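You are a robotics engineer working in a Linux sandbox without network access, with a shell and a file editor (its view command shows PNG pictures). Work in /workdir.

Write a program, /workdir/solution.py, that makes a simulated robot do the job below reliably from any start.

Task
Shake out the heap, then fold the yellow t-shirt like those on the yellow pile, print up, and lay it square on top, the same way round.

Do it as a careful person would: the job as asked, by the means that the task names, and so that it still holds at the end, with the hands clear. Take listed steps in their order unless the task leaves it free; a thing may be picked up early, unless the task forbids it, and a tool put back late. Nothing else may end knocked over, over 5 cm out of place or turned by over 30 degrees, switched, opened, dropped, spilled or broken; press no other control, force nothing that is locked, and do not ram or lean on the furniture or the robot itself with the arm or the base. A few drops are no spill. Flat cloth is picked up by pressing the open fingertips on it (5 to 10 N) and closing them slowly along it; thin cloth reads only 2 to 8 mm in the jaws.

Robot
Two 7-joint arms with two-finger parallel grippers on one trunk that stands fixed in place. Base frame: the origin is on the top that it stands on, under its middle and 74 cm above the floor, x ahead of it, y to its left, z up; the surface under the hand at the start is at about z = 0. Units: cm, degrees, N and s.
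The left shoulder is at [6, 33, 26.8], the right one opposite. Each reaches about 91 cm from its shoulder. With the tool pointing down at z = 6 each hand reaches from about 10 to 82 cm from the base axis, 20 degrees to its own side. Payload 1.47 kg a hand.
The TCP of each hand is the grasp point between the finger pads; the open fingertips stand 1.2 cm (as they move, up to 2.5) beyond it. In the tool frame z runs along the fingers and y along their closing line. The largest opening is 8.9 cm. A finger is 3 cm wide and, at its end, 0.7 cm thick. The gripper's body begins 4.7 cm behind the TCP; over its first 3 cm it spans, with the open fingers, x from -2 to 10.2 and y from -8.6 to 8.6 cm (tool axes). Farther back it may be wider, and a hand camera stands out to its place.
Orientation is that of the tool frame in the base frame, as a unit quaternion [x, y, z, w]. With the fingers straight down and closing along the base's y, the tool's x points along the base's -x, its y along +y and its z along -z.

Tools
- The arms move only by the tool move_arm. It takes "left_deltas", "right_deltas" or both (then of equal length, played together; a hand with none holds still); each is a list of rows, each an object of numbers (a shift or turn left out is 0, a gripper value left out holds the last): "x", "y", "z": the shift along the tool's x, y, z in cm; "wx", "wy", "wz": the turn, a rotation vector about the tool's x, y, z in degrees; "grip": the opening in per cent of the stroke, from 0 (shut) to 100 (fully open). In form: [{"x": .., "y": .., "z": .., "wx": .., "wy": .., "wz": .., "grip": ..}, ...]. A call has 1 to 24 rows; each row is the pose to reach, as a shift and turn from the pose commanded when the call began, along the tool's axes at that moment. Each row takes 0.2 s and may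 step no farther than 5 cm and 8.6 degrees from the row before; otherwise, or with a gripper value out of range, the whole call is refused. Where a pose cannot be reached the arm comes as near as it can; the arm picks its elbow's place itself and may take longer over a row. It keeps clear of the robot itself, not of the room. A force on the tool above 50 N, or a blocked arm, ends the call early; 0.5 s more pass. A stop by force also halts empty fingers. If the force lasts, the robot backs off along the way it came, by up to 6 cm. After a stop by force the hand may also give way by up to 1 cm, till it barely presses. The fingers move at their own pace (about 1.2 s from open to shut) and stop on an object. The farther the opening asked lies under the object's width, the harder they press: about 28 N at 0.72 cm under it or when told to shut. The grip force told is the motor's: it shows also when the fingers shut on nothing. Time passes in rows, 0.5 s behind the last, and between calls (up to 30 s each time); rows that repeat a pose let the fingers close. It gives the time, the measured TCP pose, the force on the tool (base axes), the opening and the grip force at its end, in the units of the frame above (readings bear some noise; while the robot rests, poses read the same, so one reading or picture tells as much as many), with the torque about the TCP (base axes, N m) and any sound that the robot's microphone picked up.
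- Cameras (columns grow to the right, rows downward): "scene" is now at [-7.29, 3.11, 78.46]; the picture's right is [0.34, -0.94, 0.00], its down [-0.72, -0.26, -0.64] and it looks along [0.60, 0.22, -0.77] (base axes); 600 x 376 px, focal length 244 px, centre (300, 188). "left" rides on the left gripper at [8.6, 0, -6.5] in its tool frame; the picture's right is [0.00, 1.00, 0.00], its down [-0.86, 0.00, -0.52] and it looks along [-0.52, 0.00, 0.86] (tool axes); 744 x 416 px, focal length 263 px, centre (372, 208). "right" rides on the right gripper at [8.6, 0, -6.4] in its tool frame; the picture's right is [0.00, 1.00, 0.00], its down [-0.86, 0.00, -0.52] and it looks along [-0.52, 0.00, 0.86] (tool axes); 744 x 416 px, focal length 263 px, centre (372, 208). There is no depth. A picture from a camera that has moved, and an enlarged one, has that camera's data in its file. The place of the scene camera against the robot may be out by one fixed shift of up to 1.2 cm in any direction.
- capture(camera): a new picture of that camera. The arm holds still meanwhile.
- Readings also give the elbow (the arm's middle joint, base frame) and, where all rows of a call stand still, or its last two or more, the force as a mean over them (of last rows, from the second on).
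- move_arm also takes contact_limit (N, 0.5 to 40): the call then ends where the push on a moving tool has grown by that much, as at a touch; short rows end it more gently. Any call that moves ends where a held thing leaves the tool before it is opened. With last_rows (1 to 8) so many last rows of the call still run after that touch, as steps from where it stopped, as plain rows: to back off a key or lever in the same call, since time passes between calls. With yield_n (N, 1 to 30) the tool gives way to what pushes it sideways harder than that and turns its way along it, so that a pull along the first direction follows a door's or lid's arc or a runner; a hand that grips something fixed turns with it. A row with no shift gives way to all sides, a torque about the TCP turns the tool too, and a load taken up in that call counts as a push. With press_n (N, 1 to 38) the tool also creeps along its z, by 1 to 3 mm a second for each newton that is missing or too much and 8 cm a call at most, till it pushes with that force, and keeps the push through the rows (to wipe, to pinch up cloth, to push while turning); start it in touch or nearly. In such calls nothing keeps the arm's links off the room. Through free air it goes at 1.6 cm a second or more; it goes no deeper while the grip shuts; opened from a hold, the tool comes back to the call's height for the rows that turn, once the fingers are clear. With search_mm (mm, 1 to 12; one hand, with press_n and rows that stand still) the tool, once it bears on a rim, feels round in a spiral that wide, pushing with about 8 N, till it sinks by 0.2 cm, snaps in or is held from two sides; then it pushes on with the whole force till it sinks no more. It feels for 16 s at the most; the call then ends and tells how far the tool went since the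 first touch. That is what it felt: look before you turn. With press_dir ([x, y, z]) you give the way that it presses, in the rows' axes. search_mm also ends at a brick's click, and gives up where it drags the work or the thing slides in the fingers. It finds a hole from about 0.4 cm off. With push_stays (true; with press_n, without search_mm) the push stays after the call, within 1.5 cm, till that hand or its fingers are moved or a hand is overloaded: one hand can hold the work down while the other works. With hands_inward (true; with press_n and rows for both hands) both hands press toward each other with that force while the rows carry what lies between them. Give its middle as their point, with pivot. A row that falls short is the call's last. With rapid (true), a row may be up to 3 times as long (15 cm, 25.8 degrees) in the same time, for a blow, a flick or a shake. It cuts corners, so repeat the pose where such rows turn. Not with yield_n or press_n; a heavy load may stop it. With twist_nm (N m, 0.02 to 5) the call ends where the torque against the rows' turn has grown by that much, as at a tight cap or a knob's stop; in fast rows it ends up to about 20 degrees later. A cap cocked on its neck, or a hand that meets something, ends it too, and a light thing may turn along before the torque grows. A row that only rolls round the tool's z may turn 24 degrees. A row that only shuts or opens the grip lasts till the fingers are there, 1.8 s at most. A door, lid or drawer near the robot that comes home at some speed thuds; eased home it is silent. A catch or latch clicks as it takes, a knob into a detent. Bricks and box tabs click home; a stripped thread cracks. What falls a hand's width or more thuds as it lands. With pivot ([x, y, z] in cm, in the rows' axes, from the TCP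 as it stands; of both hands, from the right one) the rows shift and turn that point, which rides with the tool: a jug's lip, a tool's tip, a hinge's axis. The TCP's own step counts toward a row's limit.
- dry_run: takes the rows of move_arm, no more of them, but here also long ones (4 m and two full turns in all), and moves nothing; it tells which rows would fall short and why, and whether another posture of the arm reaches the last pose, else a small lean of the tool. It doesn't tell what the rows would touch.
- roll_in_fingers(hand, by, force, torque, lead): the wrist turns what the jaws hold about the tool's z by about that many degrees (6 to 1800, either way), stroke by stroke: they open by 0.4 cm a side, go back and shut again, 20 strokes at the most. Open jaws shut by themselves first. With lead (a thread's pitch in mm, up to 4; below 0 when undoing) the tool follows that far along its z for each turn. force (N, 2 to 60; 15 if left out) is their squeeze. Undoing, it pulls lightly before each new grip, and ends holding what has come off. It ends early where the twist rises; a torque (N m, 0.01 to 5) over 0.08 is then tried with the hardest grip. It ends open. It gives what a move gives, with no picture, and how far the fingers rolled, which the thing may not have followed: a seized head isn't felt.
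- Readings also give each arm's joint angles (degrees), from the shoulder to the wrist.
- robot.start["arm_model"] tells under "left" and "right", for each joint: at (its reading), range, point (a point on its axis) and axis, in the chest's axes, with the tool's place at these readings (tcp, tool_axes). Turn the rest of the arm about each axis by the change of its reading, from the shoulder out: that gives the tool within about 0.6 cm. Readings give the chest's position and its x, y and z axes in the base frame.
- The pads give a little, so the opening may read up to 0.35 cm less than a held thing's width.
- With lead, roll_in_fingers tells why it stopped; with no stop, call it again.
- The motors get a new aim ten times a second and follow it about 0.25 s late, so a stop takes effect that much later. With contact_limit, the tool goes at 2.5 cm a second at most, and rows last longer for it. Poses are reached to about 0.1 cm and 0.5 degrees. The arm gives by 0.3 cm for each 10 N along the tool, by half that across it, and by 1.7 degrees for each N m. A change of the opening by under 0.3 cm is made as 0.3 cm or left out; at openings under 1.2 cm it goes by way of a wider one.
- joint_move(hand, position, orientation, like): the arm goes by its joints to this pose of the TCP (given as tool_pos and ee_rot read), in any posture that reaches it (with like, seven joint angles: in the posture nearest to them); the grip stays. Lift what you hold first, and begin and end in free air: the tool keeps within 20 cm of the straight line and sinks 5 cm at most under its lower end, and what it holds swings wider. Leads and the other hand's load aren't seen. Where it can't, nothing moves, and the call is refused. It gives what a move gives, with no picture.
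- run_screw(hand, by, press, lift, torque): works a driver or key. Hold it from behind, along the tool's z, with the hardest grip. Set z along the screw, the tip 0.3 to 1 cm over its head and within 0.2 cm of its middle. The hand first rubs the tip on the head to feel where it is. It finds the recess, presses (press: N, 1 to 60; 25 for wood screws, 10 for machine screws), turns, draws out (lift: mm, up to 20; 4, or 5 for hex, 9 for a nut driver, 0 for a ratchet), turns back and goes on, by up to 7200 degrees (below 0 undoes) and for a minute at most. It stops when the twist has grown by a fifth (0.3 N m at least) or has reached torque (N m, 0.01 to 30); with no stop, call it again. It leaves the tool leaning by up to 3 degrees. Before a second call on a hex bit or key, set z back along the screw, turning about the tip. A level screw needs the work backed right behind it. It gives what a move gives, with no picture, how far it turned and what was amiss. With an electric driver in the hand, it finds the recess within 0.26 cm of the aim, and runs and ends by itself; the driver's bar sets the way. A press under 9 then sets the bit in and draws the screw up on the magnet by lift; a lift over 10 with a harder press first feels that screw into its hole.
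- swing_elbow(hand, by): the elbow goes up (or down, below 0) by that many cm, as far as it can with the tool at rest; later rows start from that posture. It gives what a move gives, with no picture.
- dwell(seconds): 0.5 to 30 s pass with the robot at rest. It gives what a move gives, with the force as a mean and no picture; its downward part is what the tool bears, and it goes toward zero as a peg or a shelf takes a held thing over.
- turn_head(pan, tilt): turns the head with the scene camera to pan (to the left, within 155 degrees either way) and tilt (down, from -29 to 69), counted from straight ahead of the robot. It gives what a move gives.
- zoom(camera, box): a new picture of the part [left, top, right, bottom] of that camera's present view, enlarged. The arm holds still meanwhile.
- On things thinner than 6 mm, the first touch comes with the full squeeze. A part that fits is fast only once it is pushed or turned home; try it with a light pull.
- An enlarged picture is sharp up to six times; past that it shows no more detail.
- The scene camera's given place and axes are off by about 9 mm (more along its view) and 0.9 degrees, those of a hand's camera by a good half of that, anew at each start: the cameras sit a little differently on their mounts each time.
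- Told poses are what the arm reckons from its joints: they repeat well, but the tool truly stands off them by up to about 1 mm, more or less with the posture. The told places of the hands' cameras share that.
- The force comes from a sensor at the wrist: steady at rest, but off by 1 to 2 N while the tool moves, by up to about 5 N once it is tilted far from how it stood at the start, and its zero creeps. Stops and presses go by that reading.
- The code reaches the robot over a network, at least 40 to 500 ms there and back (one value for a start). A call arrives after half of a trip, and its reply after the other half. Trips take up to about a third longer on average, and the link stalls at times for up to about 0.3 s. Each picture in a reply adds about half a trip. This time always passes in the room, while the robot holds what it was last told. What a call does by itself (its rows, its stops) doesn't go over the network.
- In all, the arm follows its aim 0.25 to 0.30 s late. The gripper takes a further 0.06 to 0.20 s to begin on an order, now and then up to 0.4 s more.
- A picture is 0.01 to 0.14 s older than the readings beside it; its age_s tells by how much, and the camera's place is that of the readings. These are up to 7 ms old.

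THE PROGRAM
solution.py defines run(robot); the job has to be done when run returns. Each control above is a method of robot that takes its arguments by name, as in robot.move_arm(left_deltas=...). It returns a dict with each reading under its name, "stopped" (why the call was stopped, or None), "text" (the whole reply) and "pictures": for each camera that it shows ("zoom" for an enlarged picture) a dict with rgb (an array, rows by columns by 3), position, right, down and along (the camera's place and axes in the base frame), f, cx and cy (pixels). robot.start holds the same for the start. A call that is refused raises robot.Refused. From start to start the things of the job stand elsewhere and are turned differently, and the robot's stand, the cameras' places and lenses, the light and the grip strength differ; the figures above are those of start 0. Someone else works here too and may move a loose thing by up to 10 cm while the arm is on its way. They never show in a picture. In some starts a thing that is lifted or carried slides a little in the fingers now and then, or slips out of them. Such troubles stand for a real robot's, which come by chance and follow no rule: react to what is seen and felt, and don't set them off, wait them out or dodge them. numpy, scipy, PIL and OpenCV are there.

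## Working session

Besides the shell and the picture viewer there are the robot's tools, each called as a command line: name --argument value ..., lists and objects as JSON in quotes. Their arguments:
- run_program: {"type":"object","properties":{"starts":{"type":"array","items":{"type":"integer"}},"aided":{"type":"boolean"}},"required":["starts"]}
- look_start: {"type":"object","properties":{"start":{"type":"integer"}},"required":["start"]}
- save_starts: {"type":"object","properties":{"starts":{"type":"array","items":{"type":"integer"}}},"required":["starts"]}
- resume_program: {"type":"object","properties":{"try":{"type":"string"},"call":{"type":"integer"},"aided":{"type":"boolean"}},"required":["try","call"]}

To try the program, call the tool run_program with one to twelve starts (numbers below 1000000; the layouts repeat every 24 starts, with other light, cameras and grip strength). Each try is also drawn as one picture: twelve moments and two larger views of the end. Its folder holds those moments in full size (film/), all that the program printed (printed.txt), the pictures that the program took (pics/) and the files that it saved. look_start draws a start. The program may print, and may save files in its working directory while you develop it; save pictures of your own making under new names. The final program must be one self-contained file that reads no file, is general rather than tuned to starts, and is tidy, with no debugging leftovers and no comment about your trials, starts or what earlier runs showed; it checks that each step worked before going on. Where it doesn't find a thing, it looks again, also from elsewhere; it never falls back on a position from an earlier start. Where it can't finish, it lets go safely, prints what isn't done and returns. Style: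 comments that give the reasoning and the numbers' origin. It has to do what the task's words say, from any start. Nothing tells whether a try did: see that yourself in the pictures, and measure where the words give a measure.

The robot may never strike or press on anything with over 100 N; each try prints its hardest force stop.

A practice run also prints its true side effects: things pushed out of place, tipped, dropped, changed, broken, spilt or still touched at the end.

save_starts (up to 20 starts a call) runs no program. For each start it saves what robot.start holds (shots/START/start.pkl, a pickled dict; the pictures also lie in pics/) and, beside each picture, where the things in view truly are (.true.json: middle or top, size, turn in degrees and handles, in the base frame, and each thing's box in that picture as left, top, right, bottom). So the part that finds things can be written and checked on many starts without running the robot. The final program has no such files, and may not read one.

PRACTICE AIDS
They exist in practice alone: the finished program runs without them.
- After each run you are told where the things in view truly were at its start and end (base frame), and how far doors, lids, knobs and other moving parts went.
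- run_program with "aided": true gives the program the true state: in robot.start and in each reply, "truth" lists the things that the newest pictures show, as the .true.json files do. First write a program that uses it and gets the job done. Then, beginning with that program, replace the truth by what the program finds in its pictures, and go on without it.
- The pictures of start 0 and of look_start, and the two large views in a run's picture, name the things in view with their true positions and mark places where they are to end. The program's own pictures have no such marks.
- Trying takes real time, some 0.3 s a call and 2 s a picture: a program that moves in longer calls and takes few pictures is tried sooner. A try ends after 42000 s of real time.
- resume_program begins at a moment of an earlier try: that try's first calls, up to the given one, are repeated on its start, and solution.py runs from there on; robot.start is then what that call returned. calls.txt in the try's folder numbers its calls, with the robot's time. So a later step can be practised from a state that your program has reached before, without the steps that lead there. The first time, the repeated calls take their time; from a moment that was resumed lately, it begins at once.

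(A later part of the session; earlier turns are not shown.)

```bash
cd /workdir; cat src/b_see.py src/b_see2.py
```

```text
# -------------------------------------------------------------------- vision

def project(picture, points):
    d = np.asarray(points, float) - picture["position"]
    depth = np.maximum(d @ picture["along"], 1e-3)
    return np.stack([picture["cx"] + picture["f"] * (d @ picture["right"]) / depth,
                     picture["cy"] + picture["f"] * (d @ picture["down"]) / depth], -1)


def unproject(picture, pixels, z):
    pixels = np.asarray(pixels, float)
    ray = picture["along"] + ((pixels[..., :1] - picture["cx"]) * picture["right"]
                              + (pixels[..., 1:] - picture["cy"]) * picture["down"]) / picture["f"]
    return picture["position"] + ray * (z - picture["position"][2]) / np.minimum(ray[..., 2:], -1e-3)


def log_colour(picture, blur=0.8):
    """Logarithms of red, green and blue: their differences depend little on light and shade."""
    return np.moveaxis(np.log(cv2.GaussianBlur(picture["rgb"].astype(np.float32), (0, 0), blur) + 4), -1, 0)


def sample(picture, layer, points, outside=np.nan):
    """Values of a per-pixel layer where the picture shows a grid of points."""
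    pixels = (project(picture, points) - 0.5).astype(np.float32)
    return cv2.remap(layer.astype(np.float32), pixels[..., 0], pixels[..., 1], cv2.INTER_LINEAR,
                     borderValue=outside)


TABLE_SIZE = (80, 120)  # measured in plan views of the top


def find_room(pictures):
    """Fits the table's rectangle. Walls and floor are both warmer in colour than the grey top,
    so red over blue steps up across each of its edges, by 0.06 at the least."""
    ticks = np.arange(-110.0, 110.5)
    grid = np.stack(np.meshgrid(ticks, ticks, [0.0], indexing="ij"), -1)[:, :, 0]
    slopes = []
    for picture in pictures:
        red, _, blue = log_colour(picture, 1.0)
        warmth = cv2.GaussianBlur(sample(picture, red - blue, grid), (5, 5), 1.0)
        slope = np.nan_to_num(np.stack(np.gradient(warmth), -1))
        # Capped, so that the length of an edge counts and not its contrast.
        slopes.append(slope / np.maximum(norm(slope), 0.02)[..., None])
    slope = np.sum(slopes, 0).astype(np.float32)
    middle = len(ticks) // 2

    def fit(angle):
        turn = cv2.getRotationMatrix2D((middle, middle), -angle, 1)
        turned = cv2.warpAffine(slope, turn, slope.shape[:2]) @ np.array([along(angle), along(angle + 90)]).T
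        steps = turned * (abs(turned) > 0.9 * norm(turned)[..., None])
        score = 0
        for k in (0, 1):
            # Sum along each side, for every place of the rectangle's low corner.
            sums = np.cumsum(steps[..., k], 1 - k)
            (a, b), size = np.ogrid[middle - 45:middle, middle - 95:middle - 30], TABLE_SIZE
            sides = sums[a + size[0], b + size[1]] - sums[a + size[0], b] - sums[a, b + size[1]] + sums[a, b]
            score = score + sides
        i, j = np.unravel_index(np.argmax(score), score.shape)
        return score[i, j], angle, vec(i - 45, j - 95)

    _, angle, _ = max((fit(a) for a in np.arange(-66, 24, 3.0)), key=lambda f: f[0])
    _, angle, low = max((fit(a) for a in angle + np.arange(-2, 2.1, 0.5)), key=lambda f: f[0])
    return Room(angle, low, low + TABLE_SIZE)


def yellow_mask(picture):
    """Green squared over red times blue is e^0.55 on the shirts and about e^0.06 on the table."""
    red, green, blue = log_colour(picture)
    mask = (2 * green - red - blue > 0.3) & (red - green > -0.6) & (green > np.log(22))
    return cv2.morphologyEx(mask.astype(np.uint8), cv2.MORPH_OPEN, np.ones((3, 3), np.uint8))


def other_things(picture, room):
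    """Table points covered by something strongly coloured that is not yellow."""
    red, green, blue = log_colour(picture, 1.5)
    grid = at_height(lattice(np.arange(-60, 90, 2), np.arange(-90, 70, 2)), 1.5)
    tint = sample(picture, np.where(green > np.log(18), red + blue - 2 * green, 0), grid, 0)
    return grid[ndimage.binary_opening((tint > 0.3) & (room.inside(grid) > 2), np.ones((2, 2)))][:, :2]


def resample(outline, step):
    closed = np.r_[outline, outline[:1]]
    run = np.r_[0, np.cumsum(norm(np.diff(closed, axis=0)))]
    return np.stack([np.interp(np.arange(0, run[-1], step), run, c) for c in closed.T], -1)


NUDGES = np.array(list(product((0, -1, 1), repeat=3))) * (1, 1, 3)


def laid_out(places, points):
    """Local points in each of many frames, given as (x, y, angle)."""
    return places[:, None, :2] + points @ np.stack([along(places[:, 2] - 90), along(places[:, 2])], 1)


def best_place(misfit, places):
    """Improves guesses of (x, y, angle) in ever smaller steps; gives the best with its misfit."""
    for step in (1.5, 1.5, 1, 1, 0.5, 0.5, 0.25, 0.25, 0.12):
        tries = places[:, None] + step * NUDGES
        places = tries[np.arange(len(tries)), misfit(tries.reshape(-1, 3)).reshape(len(tries), -1).argmin(1)]
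    misfits = misfit(places)
    return misfits.min(), places[misfits.argmin()]


class Shape:
    """An area in plan view."""

    CELL, STEP, MARGIN = 0.25, 0.3, 20.0

    def __init__(self, corners):
        self.outline = resample(corners, self.STEP)
        self.low = self.outline.min(0) - self.MARGIN
        self.mask = np.zeros(((np.ptp(self.outline, axis=0) + 2 * self.MARGIN) / self.CELL).astype(int), np.uint8)
        cv2.fillPoly(self.mask, [np.round((self.outline - self.low)[:, ::-1] / self.CELL * 16).astype(np.int32)], 1, shift=4)
        self.points = self.low + np.argwhere(self.mask) * self.CELL
        self.area, self.centre = len(self.points) * self.CELL ** 2, self.points.mean(0)
        inner, outer = (cv2.distanceTransform(m, cv2.DIST_L2, 5) for m in (self.mask, 1 - self.mask))
        self.distance = (outer - inner) * self.CELL

    def outside(self, points):
        """How far points lie outside the rim (negative: inside)."""
        cells = np.moveaxis((np.asarray(points) - self.low) / self.CELL, -1, 0)
        return ndimage.map_coordinates(self.distance, cells.reshape(2, -1), order=1, mode="nearest").reshape(cells.shape[1:])

    def covers(self, points):
        return (self.outside(points) < 0).astype(float)

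    def inward(self, points, radius=3.0):
        """The way into the cloth from rim points, and the share of a disc round them that is
        cloth: a half on a straight edge, a quarter at a square corner."""
        disc = lattice(*[np.linspace(-radius, radius, 16)] * 2).reshape(-1, 2)
        disc = disc[norm(disc) < radius]
        inside = self.covers(np.asarray(points)[..., None, :] + disc)
        return unit(inside @ disc), inside.mean(-1)

    def tips(self):
        """The rim's outward corners, the sharpest first."""
        share = ndimage.gaussian_filter1d(self.inward(self.outline)[1], 1.0, mode="wrap")
        found = np.flatnonzero((share <= ndimage.minimum_filter1d(share, 21, mode="wrap")) & (share < 0.41))
        return self.outline[found[np.argsort(share[found])]]

    def farthest(self, measure):
        """The rim point with the greatest measure; a corner counts up to 3 cm more than an edge."""
        return self.outline[np.argmax(measure(self.outline) - 12 * self.inward(self.outline)[1])]

    def ends(self):
        first = self.farthest(lambda p: norm(p[:, None] - p[::5]).max(1))
        return first, self.farthest(lambda p: norm(p - first))

    def settle(self, frames, points):
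        """From the best of some guesses, the frame that puts its local points on the rim."""
        places = np.array([(*frame.origin, frame.angle) for frame in frames])
        _, place = best_place(lambda tries: np.minimum(abs(self.outside(laid_out(tries, points))), 2).mean(-1), places)
        return Frame(place[:2], place[2])

    def rim_from(self, frame, start, way):
        """The last cloth on the way out from a point, all in a frame."""
        ray = start + np.arange(0, 30, 0.1)[:, None] * way
        return ray[np.flatnonzero(np.r_[True, self.outside(frame.world(ray[1:])) < 0])[-1]]

    def box(self):
        """The tightest rectangle: middle, sides, heading of the first side, share that is cloth."""
        middle, sides, angle = cv2.minAreaRect(self.outline.astype(np.float32))
        return vec(*middle), vec(*sides), angle, self.area / max(np.prod(sides), 1)


class Patch(Shape):
    """A yellow area of a picture, taken to lie at a given height."""

    def __init__(self, picture, contour, z):
        super().__init__(unproject(picture, contour + 0.5, z)[:, :2])
        self.picture, self.z = picture, z
        height, width = picture["rgb"].shape[:2]
        self.cut = bool((contour < 2).any() or (contour > (width - 3, height - 3)).any())

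    def printed(self):
        """The points that show the green print: red is below green there, well above on yellow."""
        red, green, _ = log_colour(self.picture)
        points = self.points[ndimage.binary_erosion(self.mask, iterations=4)[self.mask > 0]]
        hue = sample(self.picture, red - green, at_height(points, self.z)[:, None, :][::2], 9)[:, 0]
        return points[::2][hue < np.median(hue) - 0.28]


def patches(picture, room, z):
    """The yellow areas on the table, the largest first."""
    found = []
    for contour in cv2.findContours(yellow_mask(picture), cv2.RETR_EXTERNAL, cv2.CHAIN_APPROX_NONE)[0]:
        points = unproject(picture, contour[:, 0] + 0.5, z)[:, :2]
        if len(points) > 30 and np.mean(room.inside(points) > -3) > 0.7 and np.ptp(points, axis=0).max() < 120:
            if cv2.contourArea(points.astype(np.float32)) > 25:
                found.append(Patch(picture, contour[:, 0], z))
    return sorted(found, key=lambda patch: -patch.area)


def realign(patch, picture, point, near=9.0):
    """How far the cloth round a point lies from where the patch has it, as a hand camera sees
    it from near, and the share of that view which then agrees."""
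    slack, cell = 6.5, Patch.CELL
    ticks = np.arange(-near, near + 0.01, cell)
    layer = 2.0 * yellow_mask(picture) - 1
    layer[int(picture["cy"] + 0.15 * picture["f"]):] = 0  # the fingers stand below this row
    seen = sample(picture, layer, at_height(point + lattice(ticks, ticks), patch.z), 0)
    ticks = np.arange(-near - slack, near + slack + 0.01, cell)
    expected = (2 * patch.covers(point + lattice(ticks, ticks)) - 1).astype(np.float32)
    match = cv2.matchTemplate(expected, seen, cv2.TM_CCORR) / max(abs(seen).sum(), 1)
    shifts = lattice(*[np.linspace(slack, -slack, len(match))] * 2)
    best = np.unravel_index(np.argmax(match - (norm(shifts) / near) ** 2 / 8), match.shape)
    return shifts[best], (1 + match[best]) / 2


FULL_PRINT = 60  # points of Patch.printed; the whole print gives about 130


class Packet(Frame):
    """A folded shirt: its middle, its heading toward the collar, its width and length."""

    def __init__(self, patch):
        middle, sides, angle, self.fill = patch.box()
        green = patch.printed()
        if patch.cut or len(green) < FULL_PRINT:
            raise Trouble("no whole folded shirt with a print is in view")
        # The print lies nearer to the fold than to the collar.
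        quarter = int(np.round((heading(middle - green.mean(0)) - angle) / 90))
        super().__init__(middle, wrap(angle + 90 * quarter))
        self.length, self.width = sides[quarter % 2], sides[1 - quarter % 2]
        self.patch = patch
        # A box would follow one side if the sides are not parallel, so the middle line is fitted.
        ys = np.linspace(-0.36, 0.3, 6) * self.length
        for _ in range(2):
            self.sides = np.array([[patch.rim_from(self, vec(0, y), vec(k, 0))[0] for k in (-1, 1)] for y in ys])
            slope, x = np.polyfit(ys, self.sides.mean(1), 1)
            super().__init__(self.world((x, 0)), self.angle - np.degrees(np.arctan(slope)))
        edge = np.mean([patch.rim_from(self, vec(x, 0), vec(0, -1))[1] for x in (-2, 0, 2)])
        self.fold = Frame(self.world((0, edge)), self.angle)


# The open shirt, measured in plan views, in cm from the middle of its hem.
HEM_CORNER, ARMPIT, CUFF, SLEEVE_TIP = vec(15.3, 0), vec(15.6, 26.4), vec(19.2, 25.3), vec(24.2, 33)
SHOULDER_END, COLLAR, LENGTH, PRINT_MIDDLE = vec(14, 39.7), vec(6.6, 42.7), 43.7, vec(0, 29)
HALF_PATTERN = np.array([HEM_CORNER, ARMPIT, CUFF, SLEEVE_TIP, SHOULDER_END, COLLAR, (5.2, LENGTH), (2.5, 42.2)])
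PATTERN = Shape(np.r_[HALF_PATTERN, HALF_PATTERN[::-1] * (-1, 1)])


class Shirt(Frame):
    """The pattern laid on a patch, open or doubled over along one straight edge of the patch,
    as a shirt lies after it was put down from two hands. The frame is that of the collar's side.
    misfit is the mean distance between the two rims."""

    def __init__(self, patch):
        self.patch, self.green = patch, patch.printed()
        hull = cv2.approxPolyDP(cv2.convexHull(patch.outline.astype(np.float32)), 1.2, True)[:, 0].astype(float)
        edges = sorted(zip(hull, np.roll(hull, 1, 0)), key=lambda edge: -norm(edge[0] - edge[1]))[:2]
        fits = [self.fit(*edge, lost) for edge in edges for lost in (0, 3)] + [self.fit(*edges[0], 6)]
        self.misfit, (x, y, angle), self.crease = min(fits, key=lambda fit: fit[0])
        super().__init__(vec(x, y) - PATTERN.centre[1] * along(angle), angle)
        if self.crease.local(self.world((0, LENGTH)))[1] < 0:
            super().__init__(self.crease.world(self.crease.local(self.origin) * (1, -1)), wrap(2 * self.crease.angle - 180 - angle))

    def fit(self, a, b, lost):
        """lost is the width of cloth, on each side of the crease, that is rolled up in it."""
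        patch = self.patch
        crease = Frame(a, heading(b - a) + 90)
        crease = Frame(a, crease.angle + 180 * (crease.local(patch.centre)[1] < 0))
        rim = patch.outline[::6]
        rim = rim[crease.local(rim)[:, 1] > 1.5]
        crease = Frame(crease.world((0, -lost)), crease.angle)
        rims = np.array([rim, crease.world(crease.local(rim) * (1, -1))])
        pattern = np.r_[PATTERN.outline[::7], [PRINT_MIDDLE]] - PATTERN.centre

        def misfit(places):
            axes = np.stack([along(places[:, 2] - 90), along(places[:, 2])], 1)
            laid = crease.local(laid_out(places, pattern))
            laid[..., 1] = np.maximum(abs(laid[..., 1]), lost)
            laid = crease.world(laid)
            over = np.clip(patch.outside(laid), 0, 5).mean(-1) + lost / 10
            if len(self.green) > 20:
                over += 0.2 * np.clip(norm(laid[:, -1] - np.median(self.green, 0)) - 3.5, 0, 6)
            local = (rims[:, None] - places[:, None, :2]) @ axes.transpose(0, 2, 1) + PATTERN.centre
            return over + np.minimum(abs(PATTERN.outside(local).min(0)), 5).mean(-1)

        # The shirt's middle lies near the patch, or up to half its depth nearer to the crease.
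        x, y = crease.local(patch.centre)
        middles = crease.world(lattice(x + np.arange(-9, 9.1, 3), np.arange(-1, y + 4, 3)).reshape(-1, 2))
        places = np.array([(*middle, angle) for middle in middles for angle in range(0, 360, 10)])
        return *best_place(misfit, places[np.argsort(misfit(places))[:12]]), crease

    def placed(self, points):
        """Where points of the pattern lie, those beyond the crease doubled back."""
        laid = self.crease.local(self.world(points))
        laid[..., 1] = abs(laid[..., 1])
        return self.crease.world(laid)

    def lies_free(self, point):
        """Whether no other part lies on or under a point of the pattern."""
        mirrored = self.crease.world(self.crease.local(self.world(point)) * (1, -1))
        return PATTERN.outside(self.local(mirrored)) > 2.5

    def top_grips(self):
        """A point of the rim on each side of the collar, as far out on the sleeve as lies free,
        and how far they are apart on the open shirt; None if a side has no such point."""
        rim, grips, span = self.patch.outline, [], 0.0
        corners = self.patch.inward(rim)[1]
        for k in (1, -1):
            edge = np.linspace(SLEEVE_TIP, SHOULDER_END, 4) * (k, 1)
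            depths = self.crease.local(self.world(np.r_[edge, [CUFF * (k, 1)]]))[:, 1]
            if depths.min() < 4 and depths.max() > -4:
                # The crease runs out through this sleeve, so the shirt ends there in a point.
                way = self.crease.axes[0] * np.sign((self.placed(edge[1]) - self.patch.centre) @ self.crease.axes[0])
                at_collar = norm(rim - self.placed(COLLAR * (k, 1))) < 4.5
                grip = rim[np.argmax(rim @ way - 12 * corners - norm(rim - self.placed(edge[0])) / 3 - 9 * at_collar)]
                point = edge[np.argmin(norm(self.placed(edge) - grip))]
            else:
                point = next((p for p in edge if self.lies_free(p)), None)
                if point is None:
                    return None
                grip = rim[np.argmin(norm(rim - self.placed(point)) + 20 * corners * (abs(point[0]) == SLEEVE_TIP[0]))]
            if norm(grip - self.placed(point)) > 8:
                return None
            grips.append(grip)
            span += abs(point[0])
        return grips, span

    def free_corner(self, point):
        """Where a corner of the pattern can be pinched with no other part on or under it, or None."""
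        place = self.crease.local(self.world(point))
        rim = self.patch.outline[norm(self.patch.outline - self.placed(point)) < 5]
        if len(rim) and (abs(place[1]) < 5 or self.lies_free(point)):
            shares = self.patch.inward(rim)[1]
            if shares.min() < 0.42:
                return rim[np.argmin(shares + norm(rim - self.placed(point)) / 60)]
        return None


# The hem and 12 cm of each side, which is short of where a sleeve may lie.
LOWER_BODY = np.r_[np.c_[np.linspace(-1, 1, 21) * HEM_CORNER[0], np.zeros(21)],
                   lattice(vec(-1, 1) * HEM_CORNER[0], np.arange(1.5, 12.1, 1.5)).reshape(-1, 2)]


def find_hem(patch):
    """The shirt's frame, if its hem lies straight between two square corners; otherwise None."""
    found = []
    for tip, k in product(patch.tips(), (1, -1)):
        angle = heading(patch.inward(tip, 7.0)[0]) - 45 * k
        frame = patch.settle([Frame(tip - k * HEM_CORNER[0] * along(angle - 90), angle)], LOWER_BODY)
        rim = frame.local(patch.outline)
        gaps = np.r_[patch.outside(frame.world(LOWER_BODY)), PATTERN.outside(rim[rim[:, 1] < 11])]
        if frame.local(patch.centre)[1] > 14 and patch.area > 900:
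            found.append((abs(gaps).max(), frame))
    misfit, frame = min(found, key=lambda fit: fit[0], default=(9, None))
    return frame if misfit < 2.8 else None


CREASE = (6.9, 7.8)


def crease_x(y):
    """Where the sides are folded. Each fold across adds about 1 cm to the width, and the pile is
    18.3 cm wide. At the shirt's middle the flaps just meet, so that one hand can hold them both.
    The hem end, which comes to lie underneath, is narrower so that it does not show."""
    return np.interp(y, (0, LENGTH), CREASE)


def outline_after(sides):
    """The rim of the shirt with these sides folded in, without the sleeve of an open side."""
    x, y = PATTERN.outline[::5].T
    folded = np.isin(np.sign(x), sides)
    limit = np.where(folded, crease_x(y), 99)
    return np.c_[np.clip(x, -limit, limit), y][folded | (abs(x) < 11) | (y < 20)]


class FaceUp(Frame):
    """The shirt lying print up, with none, one or both of its sides folded under.
    open_sides are those still to be folded; flaw says why it cannot be folded, if so."""

    def __init__(self, patch):
        self.patch, green, fits = patch, patch.printed(), []
        middle = np.median(green, 0) if len(green) else patch.centre
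        guesses = np.array([(*middle, angle) for angle in range(0, 360, 6)])
        for sides in ((), (1,), (-1,), (1, -1)):
            points = outline_after(sides) - PRINT_MIDDLE

            def misfit(places):
                return np.minimum(abs(patch.outside(laid_out(places, points))), 2).mean(-1)

            fits.append(best_place(misfit, guesses[np.argsort(misfit(guesses))[:3]]))
        self.misfit, (x, y, angle) = min(fits, key=lambda fit: fit[0])
        super().__init__(vec(x, y) - PRINT_MIDDLE[1] * along(angle), wrap(angle))
        x, y = self.local(patch.outline).T
        self.open_sides = [k for k in (1, -1) if (k * x).max() > 10.5]
        self.neck = y[abs(x) < 8].max(initial=0)
        strip = outline_after((1, -1))
        gaps, ends = patch.outside(self.world(strip)), abs(strip[:, 0]) < 6
        self.flaw = None
        if len(green) < FULL_PRINT or norm(self.local(middle) - PRINT_MIDDLE) > 3:
            self.flaw = "its print does not show in its place"
        elif self.misfit > 0.85 or abs(gaps[ends]).max() > 2.8:
            self.flaw = "it does not lie straight"
        elif gaps[abs(strip[:, 1] - 20) < 18].max() > 1.8:
            self.flaw = "a side is folded too far"
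        self.gaps = gaps
```

```bash
cd /workdir; cat src/c_arm.py
```

```text
# -------------------------------------------------------------------- motion

ENOUGH = 3.0    # more clearance than this earns nothing: the room is known to about 2 cm
TOO_TIGHT = -0.6  # the balls stand out of the real arm by about this much
TIP = 2.6       # height of the TCP when nearly shut fingertips touch the table
HOVER = 12.0    # from here a hand camera sees 9 cm all round the coming grip
AJAR = 45       # per cent: 4 cm between the fingertips
STROKE = 0.089  # cm of opening for each per cent

Ways = namedtuple("Ways", "paths joints rooms costs")
Plan = namedtuple("Plan", "worth room paths")


def merit(clearance):
    return np.minimum(clearance, ENOUGH) + 4 * np.minimum(clearance - 1, 0)


def need(clearance):
    if clearance < TOO_TIGHT:
        raise Trouble("there is no room for the arms there")


def standing(joints):
    return Ways(np.zeros((1, 1, 6)), joints[None, None], vec(99), vec(0))


def foreseen(room, hand, paths, joints, load=()):
    """What paths would bring that set out from these joints. An arm that stands too tight
    already may still move, so long as that gets no worse."""
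    joints = joints_along(hand, paths, joints)
    rooms = room.clearance(hand, paths, joints, load)
    lengths = norm(np.diff(paths[..., :3], axis=1)).sum(1)
    return Ways(paths, joints, rooms[:, 1:].min(-1) - np.minimum(rooms[:, 0], 0), lengths / 40)


def best_together(choices):
    """Picks one way for each hand, out of hand -> Ways, so that the arms also keep apart."""
    left, right = (Ways(*(field[np.argsort(ways.costs - merit(ways.rooms))[:20]] for field in ways))
                   for ways in (choices[LEFT], choices[RIGHT]))
    rooms, gaps = np.minimum.outer(left.rooms, right.rooms), gaps_between(left.joints, right.joints)
    worths = merit(np.minimum(rooms, gaps)) - np.add.outer(left.costs, right.costs) + 0.1 * np.minimum(gaps - 10, 0)
    i, j = np.unravel_index(np.argmax(worths), worths.shape)
    # The robot guards its arms against each other, so a near miss there does no harm.
    return Plan(worths[i, j], min(rooms[i, j], max(gaps[i, j], gaps[i, j] / 4)), {LEFT: left.paths[i], RIGHT: right.paths[j]})


def ways_to_work(room, hand, points, closing, slack, lean=0.0, strict=False, holding=None):
    """The ways to pinch at the first point and carry on through the others, with the jaws
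    closing along the given headings or up to slack degrees off them. From the given lean the
    tool may tip about the closing line, which keeps both fingertips on the table.
    A strict work tips half as far, and uses its slack only where there is no room without.
    holding is the pose and the joints of a hand that has its grip already."""
    points = np.asarray(points, float)
    yaws = np.broadcast_to(closing, len(points)) + 90.0
    yaws = yaws - 180 * np.round(np.mean(yaws - bearing(hand, points)) / 180)
    kinds = np.array(list(product((-180, 0, 180), np.arange(-slack, slack + 1, 15), (0, -10, 10, -20, 20))), float)
    yaws = yaws + kinds[:, :1] + kinds[:, 1:2]
    winding = abs(yaws - bearing(hand, points)).max(1)
    kinds, yaws = (a[winding <= max(180, winding.min())] for a in (kinds, yaws))
    paths = np.concatenate([np.broadcast_to(points, yaws.shape + (3,)), yaws[..., None],
                            kinds[:, 2, None, None] / (1 + strict) * along(yaws) + lean], -1)
    paths[:, 1:] = within_reach(hand, paths[:, 1:])
    costs = abs(kinds[:, 1]) / (3 if strict else 50) + (kinds[:, 2] / 14) ** 2
    start, joints = raised(paths[:, :1], HOVER - TIP), None
    if holding:
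        start[:], joints = holding
        paths[:, :1] = start
        costs = costs + abs(paths[:, 1, 3] - start[:, 0, 3]) / 60
    fine = np.concatenate([start, subdivide(paths, 3), raised(paths[:, -1:], HOVER - TIP)], 1)
    joints = joints_along(hand, fine, joints)
    return Ways(paths, joints, room.clearance(hand, fine, joints).min(-1), costs)


def plan_pair(room, works):
    """Shares two works (arguments of ways_to_work) out to the hands."""
    return max((best_together({hand: ways_to_work(room, hand, *work) for hand, work in zip(order, works)})
                for order in (HANDS, HANDS[::-1])), key=lambda plan: plan.worth)


def leans_between(start, goal, t, yaws):
    """Leans that blend from one pose's to another's while they turn with the tool."""
    first, last = (complex(*p[4:]) * np.exp(1j * np.radians(yaws - p[3])) for p in (start, goal))
    blend = first + t * (last - first)
    return np.stack([blend.real, blend.imag], -1)


def paths_between(hand, start, goal):
    """Paths through free air: straight or round the shoulder, level or over a rise."""
    t = np.linspace(0, 1, 17)[:, None]
    swell = np.minimum(1, 4 * np.minimum(t, 1 - t))[:, 0]
    straight = start + t * (goal - start)
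    straight[:, 4:] = leans_between(start, goal, t[:, 0], straight[:, 3])
    ends, centre = np.array([start, goal]), SHOULDER[hand][:2]
    angles = np.interp(t[:, 0], (0, 1), bearing(hand, ends))
    radii = np.interp(t[:, 0], (0, 1), norm(ends[:, :2] - centre))
    paths = []
    rounds = [(None, 0), (0, 0), (15, -15), (17, -12), (19, -8), (20, 0), (22, 0), (24, 0), (28, 0), (36, 0)]
    for (radius, lean), level in product(rounds, (None, min(start[2], goal[2]), 22, 32, 42, 50)):
        path = straight.copy()
        if radius is not None:
            path[:, :2] = centre + along(angles) * (radii + swell * (radius - radii) * (radius > 0))[:, None]
            path[:, 4:] += along(angles) * (lean * swell)[:, None]
        if level is not None:
            path[:, 2] += swell * (max(level, min(start[2], goal[2])) - path[:, 2])
        paths.append(path)
    paths = np.array(paths)
    paths[:, 1:-1] = within_reach(hand, paths[:, 1:-1])
    return paths


def paths_round(hand, start, goal):
    """Paths that draw in, swing round the shoulder with the hand flat to it, and go out again.
    So hand and load fit between the arm's own base and the mast, which are 25 cm apart.
    Higher than the base there is room for other turns of the hand."""
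    ends, centre = np.array([start, goal]), SHOULDER[hand][:2]
    angles = bearing(hand, ends)
    polar = np.c_[angles, norm(ends[:, :2] - centre), ends[:, 2], ends[:, 3] - angles, (0, 1), (1, 1)]
    stops = []
    flat = product((16.5, 19, 22), (0, 32, 44), (90, -90), (0.05, 0.3), (0, 1))
    high = product((16.5, 20, 25), (52,), (-140, -40, 0, 40, 140), (0.05, 0.3), (1,))
    for radius, level, side, early, leaning in (*flat, *high):
        swing = polar + np.outer((early, -early), polar[1] - polar[0])
        swing[:, [1, 2, 3, 5]] = radius, max(level, ends[:, 2].min()), side, leaning
        stops.append([polar[0], swing[0], swing.mean(0), swing[1], polar[1]])
    angle, radius, z, yaw, t, leaning = np.moveaxis(subdivide(np.array(stops), 4), -1, 0)
    paths = np.dstack([centre + along(angle) * radius[..., None], z, angle + yaw,
                       leans_between(start, goal, t, angle + yaw) * leaning[..., None]])
    paths[:, 1:-1] = within_reach(hand, paths[:, 1:-1])
    return paths


def joint_way(room, hand, start, goal, other, load=()):
    """A way from some joints to a pose, past the other arm, in legs over each of which the joints
    turn evenly. Gives its room and its stops. The stock ways keep the elbow up; where they are
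    tight, their stops are moved at random, round by round, and the best are kept."""
    other = balls_of(OTHER[hand], other)

    def judge(stops):
        joints = subdivide(np.insert(stops, 0, start, 1), 5)
        tcp, upward = tcp_of(hand, joints), links(hand, joints)[1][..., 6, 2, :]
        apart = (cdist(balls_of(hand, joints).reshape(-1, 3), other) - RADII).min(1).reshape(tcp.shape[:2] + (-1,)) - RADII
        rooms = np.minimum(room.clearance(hand, tcp, joints, load), apart.min(-1))
        rooms = rooms[:, 1:] - np.minimum(rooms[:, :1], 0)
        # joint_move lets the tool stray by 20 cm from the straight line and sink by 5 cm.
        lowest = np.minimum(tcp[:, :-1:5, 2], tcp[:, 5::5, 2]).repeat(5, 1)
        lowest = np.maximum(lowest, min(tcp[0, 0, 2], goal[2]))
        rooms = np.min([rooms, 17 - norm(tcp - subdivide(tcp[:, ::5], 5))[:, 1:], 2 * (3.5 + tcp[:, 1:, 2] - lowest)], 0)
        turning = abs(np.diff(joints[:, ::5], axis=1)).max(2)
        # A load should keep hanging the same way from the jaws.
        tilted = norm(upward - np.linspace(upward[0, 0], upward[0, -1], upward.shape[1])) ** 2
        costs = turning.sum(1) / 200 + (turning > 0).sum(1) / 3 + len(load) * (tilted.max(1) + tilted.mean(1))
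        return rooms.min(1), merit(rooms.min(1)) + merit(rooms).mean(1) - costs

    here, last = poses_of(hand, start), elbow_up(hand, goal)
    postures = elbow_up(hand, np.r_[paths_between(hand, here, goal), paths_round(hand, here, goal)][:, [4, 5, 8, 11, 12, 16]])
    stops = np.concatenate([postures[:1, [5] * 4], *(postures[:, k] for k in ([2, 5, 5, 5], [1, 3, 5, 5], [0, 2, 4, 5]))])
    rooms, worths = judge(stops)
    if load or rooms[worths.argmax()] < min(ENOUGH, room.clearance(hand, goal, last, load) - 0.3):
        random = np.random.default_rng(0)
        for spread in np.geomspace(9, 1.5, 24):
            best = stops[np.argsort(-worths)[:8]]
            moved = np.repeat(best, 15, 0)
            moved[:, :3] += spread * random.normal(size=(len(moved), 3, 7)) * (random.random((len(moved), 3, 1)) < 0.5)
            stops = np.r_[best, moved]
            rooms, worths = judge(stops)
    stops = stops[worths.argmax()]
    return rooms[worths.argmax()], stops[norm(np.diff(stops, axis=0, prepend=np.inf)) > 0]


class Arms:
    """Moves the arms and keeps the newest readings."""

    def __init__(self, robot, room):
        self.robot, self.room, self.last = robot, room, robot.start

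    def call(self, control, **arguments):
        try:
            reply = getattr(self.robot, control)(**arguments)
        except self.robot.Refused as refusal:
            raise Trouble(f"{control} was refused: {refusal}") from None
        if "left_tool_pos" in reply:
            self.last = reply
        return reply

    def reading(self, hand, name):
        return np.array(self.last[f"{hand}_{name}"], float)

    def axes(self, hand):
        return Rotation.from_quat(self.reading(hand, "ee_rot")).as_matrix()

    def pose(self, hand):
        return pose_of(hand, self.reading(hand, "tool_pos"), self.axes(hand), self.joints(hand)[6])

    def joints(self, hand):
        return self.reading(hand, "joint angles") * JOINT_SENSE[hand]

    def holds(self, hand, least=0.1):
        """Empty jaws read 0, and each ply of this cloth about 0.1 cm."""
        return least < self.reading(hand, "gripper_width") < 2.2

    def play(self, tracks, grips=None, **options):
        """Runs hand -> poses, one a row. grips: hand -> an opening, or one for each row."""
        count = len(next(iter(tracks.values())))
        for first in range(0, count, 24):
            arguments, fast = dict(options), False
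            for hand, track in tracks.items():
                part, axes = track[first:first + 24], self.axes(hand)
                turns = Rotation.from_matrix(axes.T @ tool_axes(part))
                rows = np.c_[(part[:, :3] - self.reading(hand, "tool_pos")) @ axes, turns.as_rotvec(degrees=True)]
                steps = np.diff(rows, axis=0, prepend=0)
                fast = fast or norm(steps[:, :3]).max() > 4.7 or norm(steps[:, 3:]).max() > 8.2
                rows = [dict(zip(("x", "y", "z", "wx", "wy", "wz"), row.tolist())) for row in rows]
                if grips and hand in grips:
                    for row, grip in zip(rows, np.broadcast_to(np.array(grips[hand], float), count)[first:]):
                        if not np.isnan(grip):
                            row["grip"] = float(grip)
                arguments[hand + "_deltas"] = rows
            if fast:
                arguments["rapid"] = True
            self.check_stop(self.call("move_arm", **arguments))

    def check_stop(self, reply):
        """Any stop but for a slip means that something stands nearer than it was seen."""
        if reply["stopped"]:
            if "left the tool" not in reply["stopped"]:
                self.room.doubt = min(self.room.doubt + 1, 3)
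            raise Trouble(f"a move was stopped: {reply['stopped']}")

    def paced(self, paths, step, turn=None):
        """Rows along hand -> path, evenly spaced by at most step cm and turn degrees."""
        turn = turn or (7.5 if step < 4.7 else 22.0)
        fine, effort = {}, 1e-6
        for hand, path in paths.items():
            fine[hand] = subdivide(np.vstack([self.pose(hand), path]), 6)
            turns = Rotation.from_matrix(tool_axes(fine[hand]))
            effort = np.max(np.broadcast_arrays(effort, norm(np.diff(fine[hand][:, :3], axis=0)) / step,
                                                np.degrees((turns[:-1].inv() * turns[1:]).magnitude()) / turn), 0)
        spent = np.r_[0, np.cumsum(effort)]
        marks = np.linspace(0, spent[-1], int(np.ceil(spent[-1])) + 1)[1:]
        return {hand: np.stack([np.interp(marks, spent, c) for c in path.T], -1) for hand, path in fine.items()}

    def foresee(self, hand, paths, load=()):
        return foreseen(self.room, hand, paths, self.joints(hand), load)

    def follow(self, paths, step=4.5, turn=None, grips=None, exact=2.0):
        tracks = self.paced(paths, step, turn)
        for hand, track in tracks.items():
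            path = subdivide(np.vstack([self.pose(hand), track]), 2)[None]
            if self.foresee(hand, path).rooms[0] < TOO_TIGHT:
                self.raise_elbow(hand, 1)
                need(self.foresee(hand, path).rooms[0] + 0.5)
        self.play(tracks, grips)
        for hand, track in tracks.items():
            if norm(self.pose(hand)[:3] - track[-1, :3]) > exact:
                raise Trouble(f"the {hand} arm fell short")

    def sidestep(self, paths):
        """The paths, shifted all alike by up to 6 cm if that makes room."""
        shifts = np.array([np.r_[x, y, np.zeros(4)] for x, y in product((0, -2, 2, -4, 4, -6, 6), repeat=2)])
        tries = {hand: within_reach(hand, path + shifts[:, None]) for hand, path in paths.items()}
        rooms = [self.foresee(hand, subdivide(np.insert(ways, 0, self.pose(hand), 1), 3)).rooms for hand, ways in tries.items()]
        best = np.argmax(merit(np.min(rooms, 0) + 1) - norm(shifts) / 3)
        return {hand: ways[best] for hand, ways in tries.items()}

    def raise_elbow(self, hand, slack):
        lack = links(hand, elbow_up(hand, self.pose(hand)))[0][3, 2] - self.reading(hand, "elbow")[2]
        if lack > slack:
            self.check_stop(self.call("swing_elbow", hand=hand, by=float(lack)))

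    def as_they_stand(self):
        return {hand: standing(self.joints(hand)) for hand in HANDS}

    def row_plan(self, goals, load):
        """Rows for all hands at once. They serve only where no elbow wanders sideways."""
        choices = self.as_they_stand()
        for hand, goal in goals.items():
            ways, posture = self.foresee(hand, paths_between(hand, self.pose(hand), goal), load), elbow_up(hand, goal)
            wander = norm(links(hand, ways.joints[:, -1])[0][:, 3] - links(hand, posture)[0][3])
            wound = abs(ways.joints[:, -1] - posture).max(-1)
            choices[hand] = ways._replace(rooms=np.where((wander < 10) & (wound < 50), ways.rooms, -9))
        return best_together(choices)

    def joint_plan(self, goals, load):
        """Joint moves for one hand after the other: their room, and their (hand, joints) stops."""
        plans = []
        for order in permutations(goals):
            now, rooms, moves = {hand: self.joints(hand) for hand in HANDS}, [], []
            for hand in order:
                clear, stops = joint_way(self.room, hand, now[hand], goals[hand], now[OTHER[hand]], load)
                now[hand] = stops[-1]
                rooms.append(clear)
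                moves += [(hand, stop) for stop in stops]
            plans.append((min(rooms), moves))
            if min(rooms) >= ENOUGH:
                break
        return max(plans, key=lambda plan: plan[0])

    def joint_move(self, hand, joints):
        """True if the arm got to these joints. The robot's own way bends away from the even one,
        so near a wall it is given short legs. Where it finds no way, the tool goes in rows."""
        start = self.joints(hand)
        walls = (self.room.gaps(balls_of(hand, np.linspace(start, joints, 13))) - RADII).min()
        legs = int(np.ceil(abs(joints - start).max() / max(35, 20 * walls)))
        for stop in np.linspace(start, joints, legs + 1)[1:]:
            path = poses_of(hand, np.linspace(self.joints(hand), stop, 7)[1:])
            try:
                reply = self.call("joint_move", hand=hand, position=path[-1, :3].tolist(),
                                  orientation=Rotation.from_matrix(tool_axes(path[-1])).as_quat().tolist(),
                                  like=(stop * JOINT_SENSE[hand]).tolist())
            except Trouble:
                self.follow({hand: path}, 4.0, 12.0)
            else:
                self.check_stop(reply)
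            if abs(self.joints(hand) - stop).max() > 12:
                return False
        return True

    def travel(self, goals, load=()):
        """Takes one hand or both through free air to their goals, ending with the elbows up, as
        all plans count on that: in rows, or by the joints where that leaves more room.
        An arm that has left its planned posture gets a new plan from where it stands."""
        for _ in range(4):
            rows = self.row_plan(goals, load)
            clear, moves = self.joint_plan(goals, load) if rows.room < ENOUGH else (-99, [])
            need(max(rows.room, clear))
            if rows.room >= max(min(clear - 0.5, ENOUGH), TOO_TIGHT):
                # Fast rows cut corners, so they need room, and they would swing a load.
                step, turn = (4.0, 12.0) if load else (float(np.clip(3 * rows.room, 4.5, 10)), 20.0)
                self.follow({hand: rows.paths[hand][1:] for hand in goals}, step, turn)
                return
            if all(self.joint_move(*move) for move in moves):
                return
        raise Trouble("an arm does not keep to its way")

    def rest_pose(self, hand):
        """Ahead of its shoulder and high, the arm hides nothing of the table's middle."""
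        spots = np.array([pose(hand, SHOULDER[hand][:2] + 23 * along(-SIDE[hand] * a), 32) for a in (0, 10, 20, 30)])
        return spots[np.argmax(np.minimum(self.room.clearance_at(hand, spots), ENOUGH + 1))]

    def park(self, hands=HANDS):
        goals = {hand: self.rest_pose(hand) for hand in hands}
        goals = {hand: goal for hand, goal in goals.items() if norm(goal[:3] - self.pose(hand)[:3]) > 1}
        if goals:
            self.travel(goals)

    def touch(self, grips, opening, force):
        """Sets the open fingertips on the cloth at hand -> pose; gives the options that keep the press."""
        self.follow({h: [raised(p, 3.5), raised(p, 0.7)] for h, p in grips.items()}, 2.5, grips=dict.fromkeys(grips, opening))
        press = {"press_n": force}
        if len(grips) == 1:
            press["press_dir"] = (-UP @ self.axes(*grips)).tolist()
        for _ in range(4):
            self.call("move_arm", **press, **{hand + "_deltas": [{}] * 3 for hand in grips})
            if all(self.reading(hand, "force")[2] > 0.43 * force for hand in grips):
                break
        return press

    def stroke(self, press, draws, first, last):
        """Moves the pressed fingertips slowly from one opening to another, while each hand slides
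        by its draw; that can keep one finger in its place. The fingers lag by over half a row."""
        rows = {}
        for hand, draw in draws.items():
            x, y, z = (draw @ self.axes(hand)).tolist()
            rows[hand + "_deltas"] = [{"x": x * t, "y": y * t, "z": z * t, "grip": float(first + share * (last - first))}
                                      for t, share in ((0.15, 0.25), (0.4, 0.5), (0.65, 0.75), (0.9, 1), (1, 1), (1, 1))]
        self.call("move_arm", **press, **rows)

    def pinch(self, grips, opening, draws=None, force=7):
        self.stroke(self.touch(grips, opening, force), draws or dict.fromkeys(grips, np.zeros(3)), opening, 0)

    def splay(self, press, hands, first, last):
        """Opens the pressed fingertips, which smooths the cloth between them. They draw back as
        they open, by 1.3 cm and mostly near the stroke's end; the hand follows for two thirds of it."""
        sink = 0.85 * (last ** 2 - first ** 2) / 100 ** 2
        self.stroke(press, {hand: sink * self.axes(hand)[:, 2] for hand in hands}, first, last)

    def check_hold(self, hands):
        for hand in hands:
            if not self.holds(hand):
                raise Trouble(f"the {hand} hand holds no cloth")

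    def let_go(self, hands, opening=AJAR):
        """Opens where the hands are, then draws those that are low straight up out of the cloth."""
        rise = np.outer(vec(0.1, 0.2, 0.3, 0.5, 2.0, 5.0, 9.0), vec(0, 0, 1, 0, 0, 0))
        self.play({h: self.pose(h) + rise * (self.pose(h)[2] < 20) for h in hands}, dict.fromkeys(hands, opening))
```

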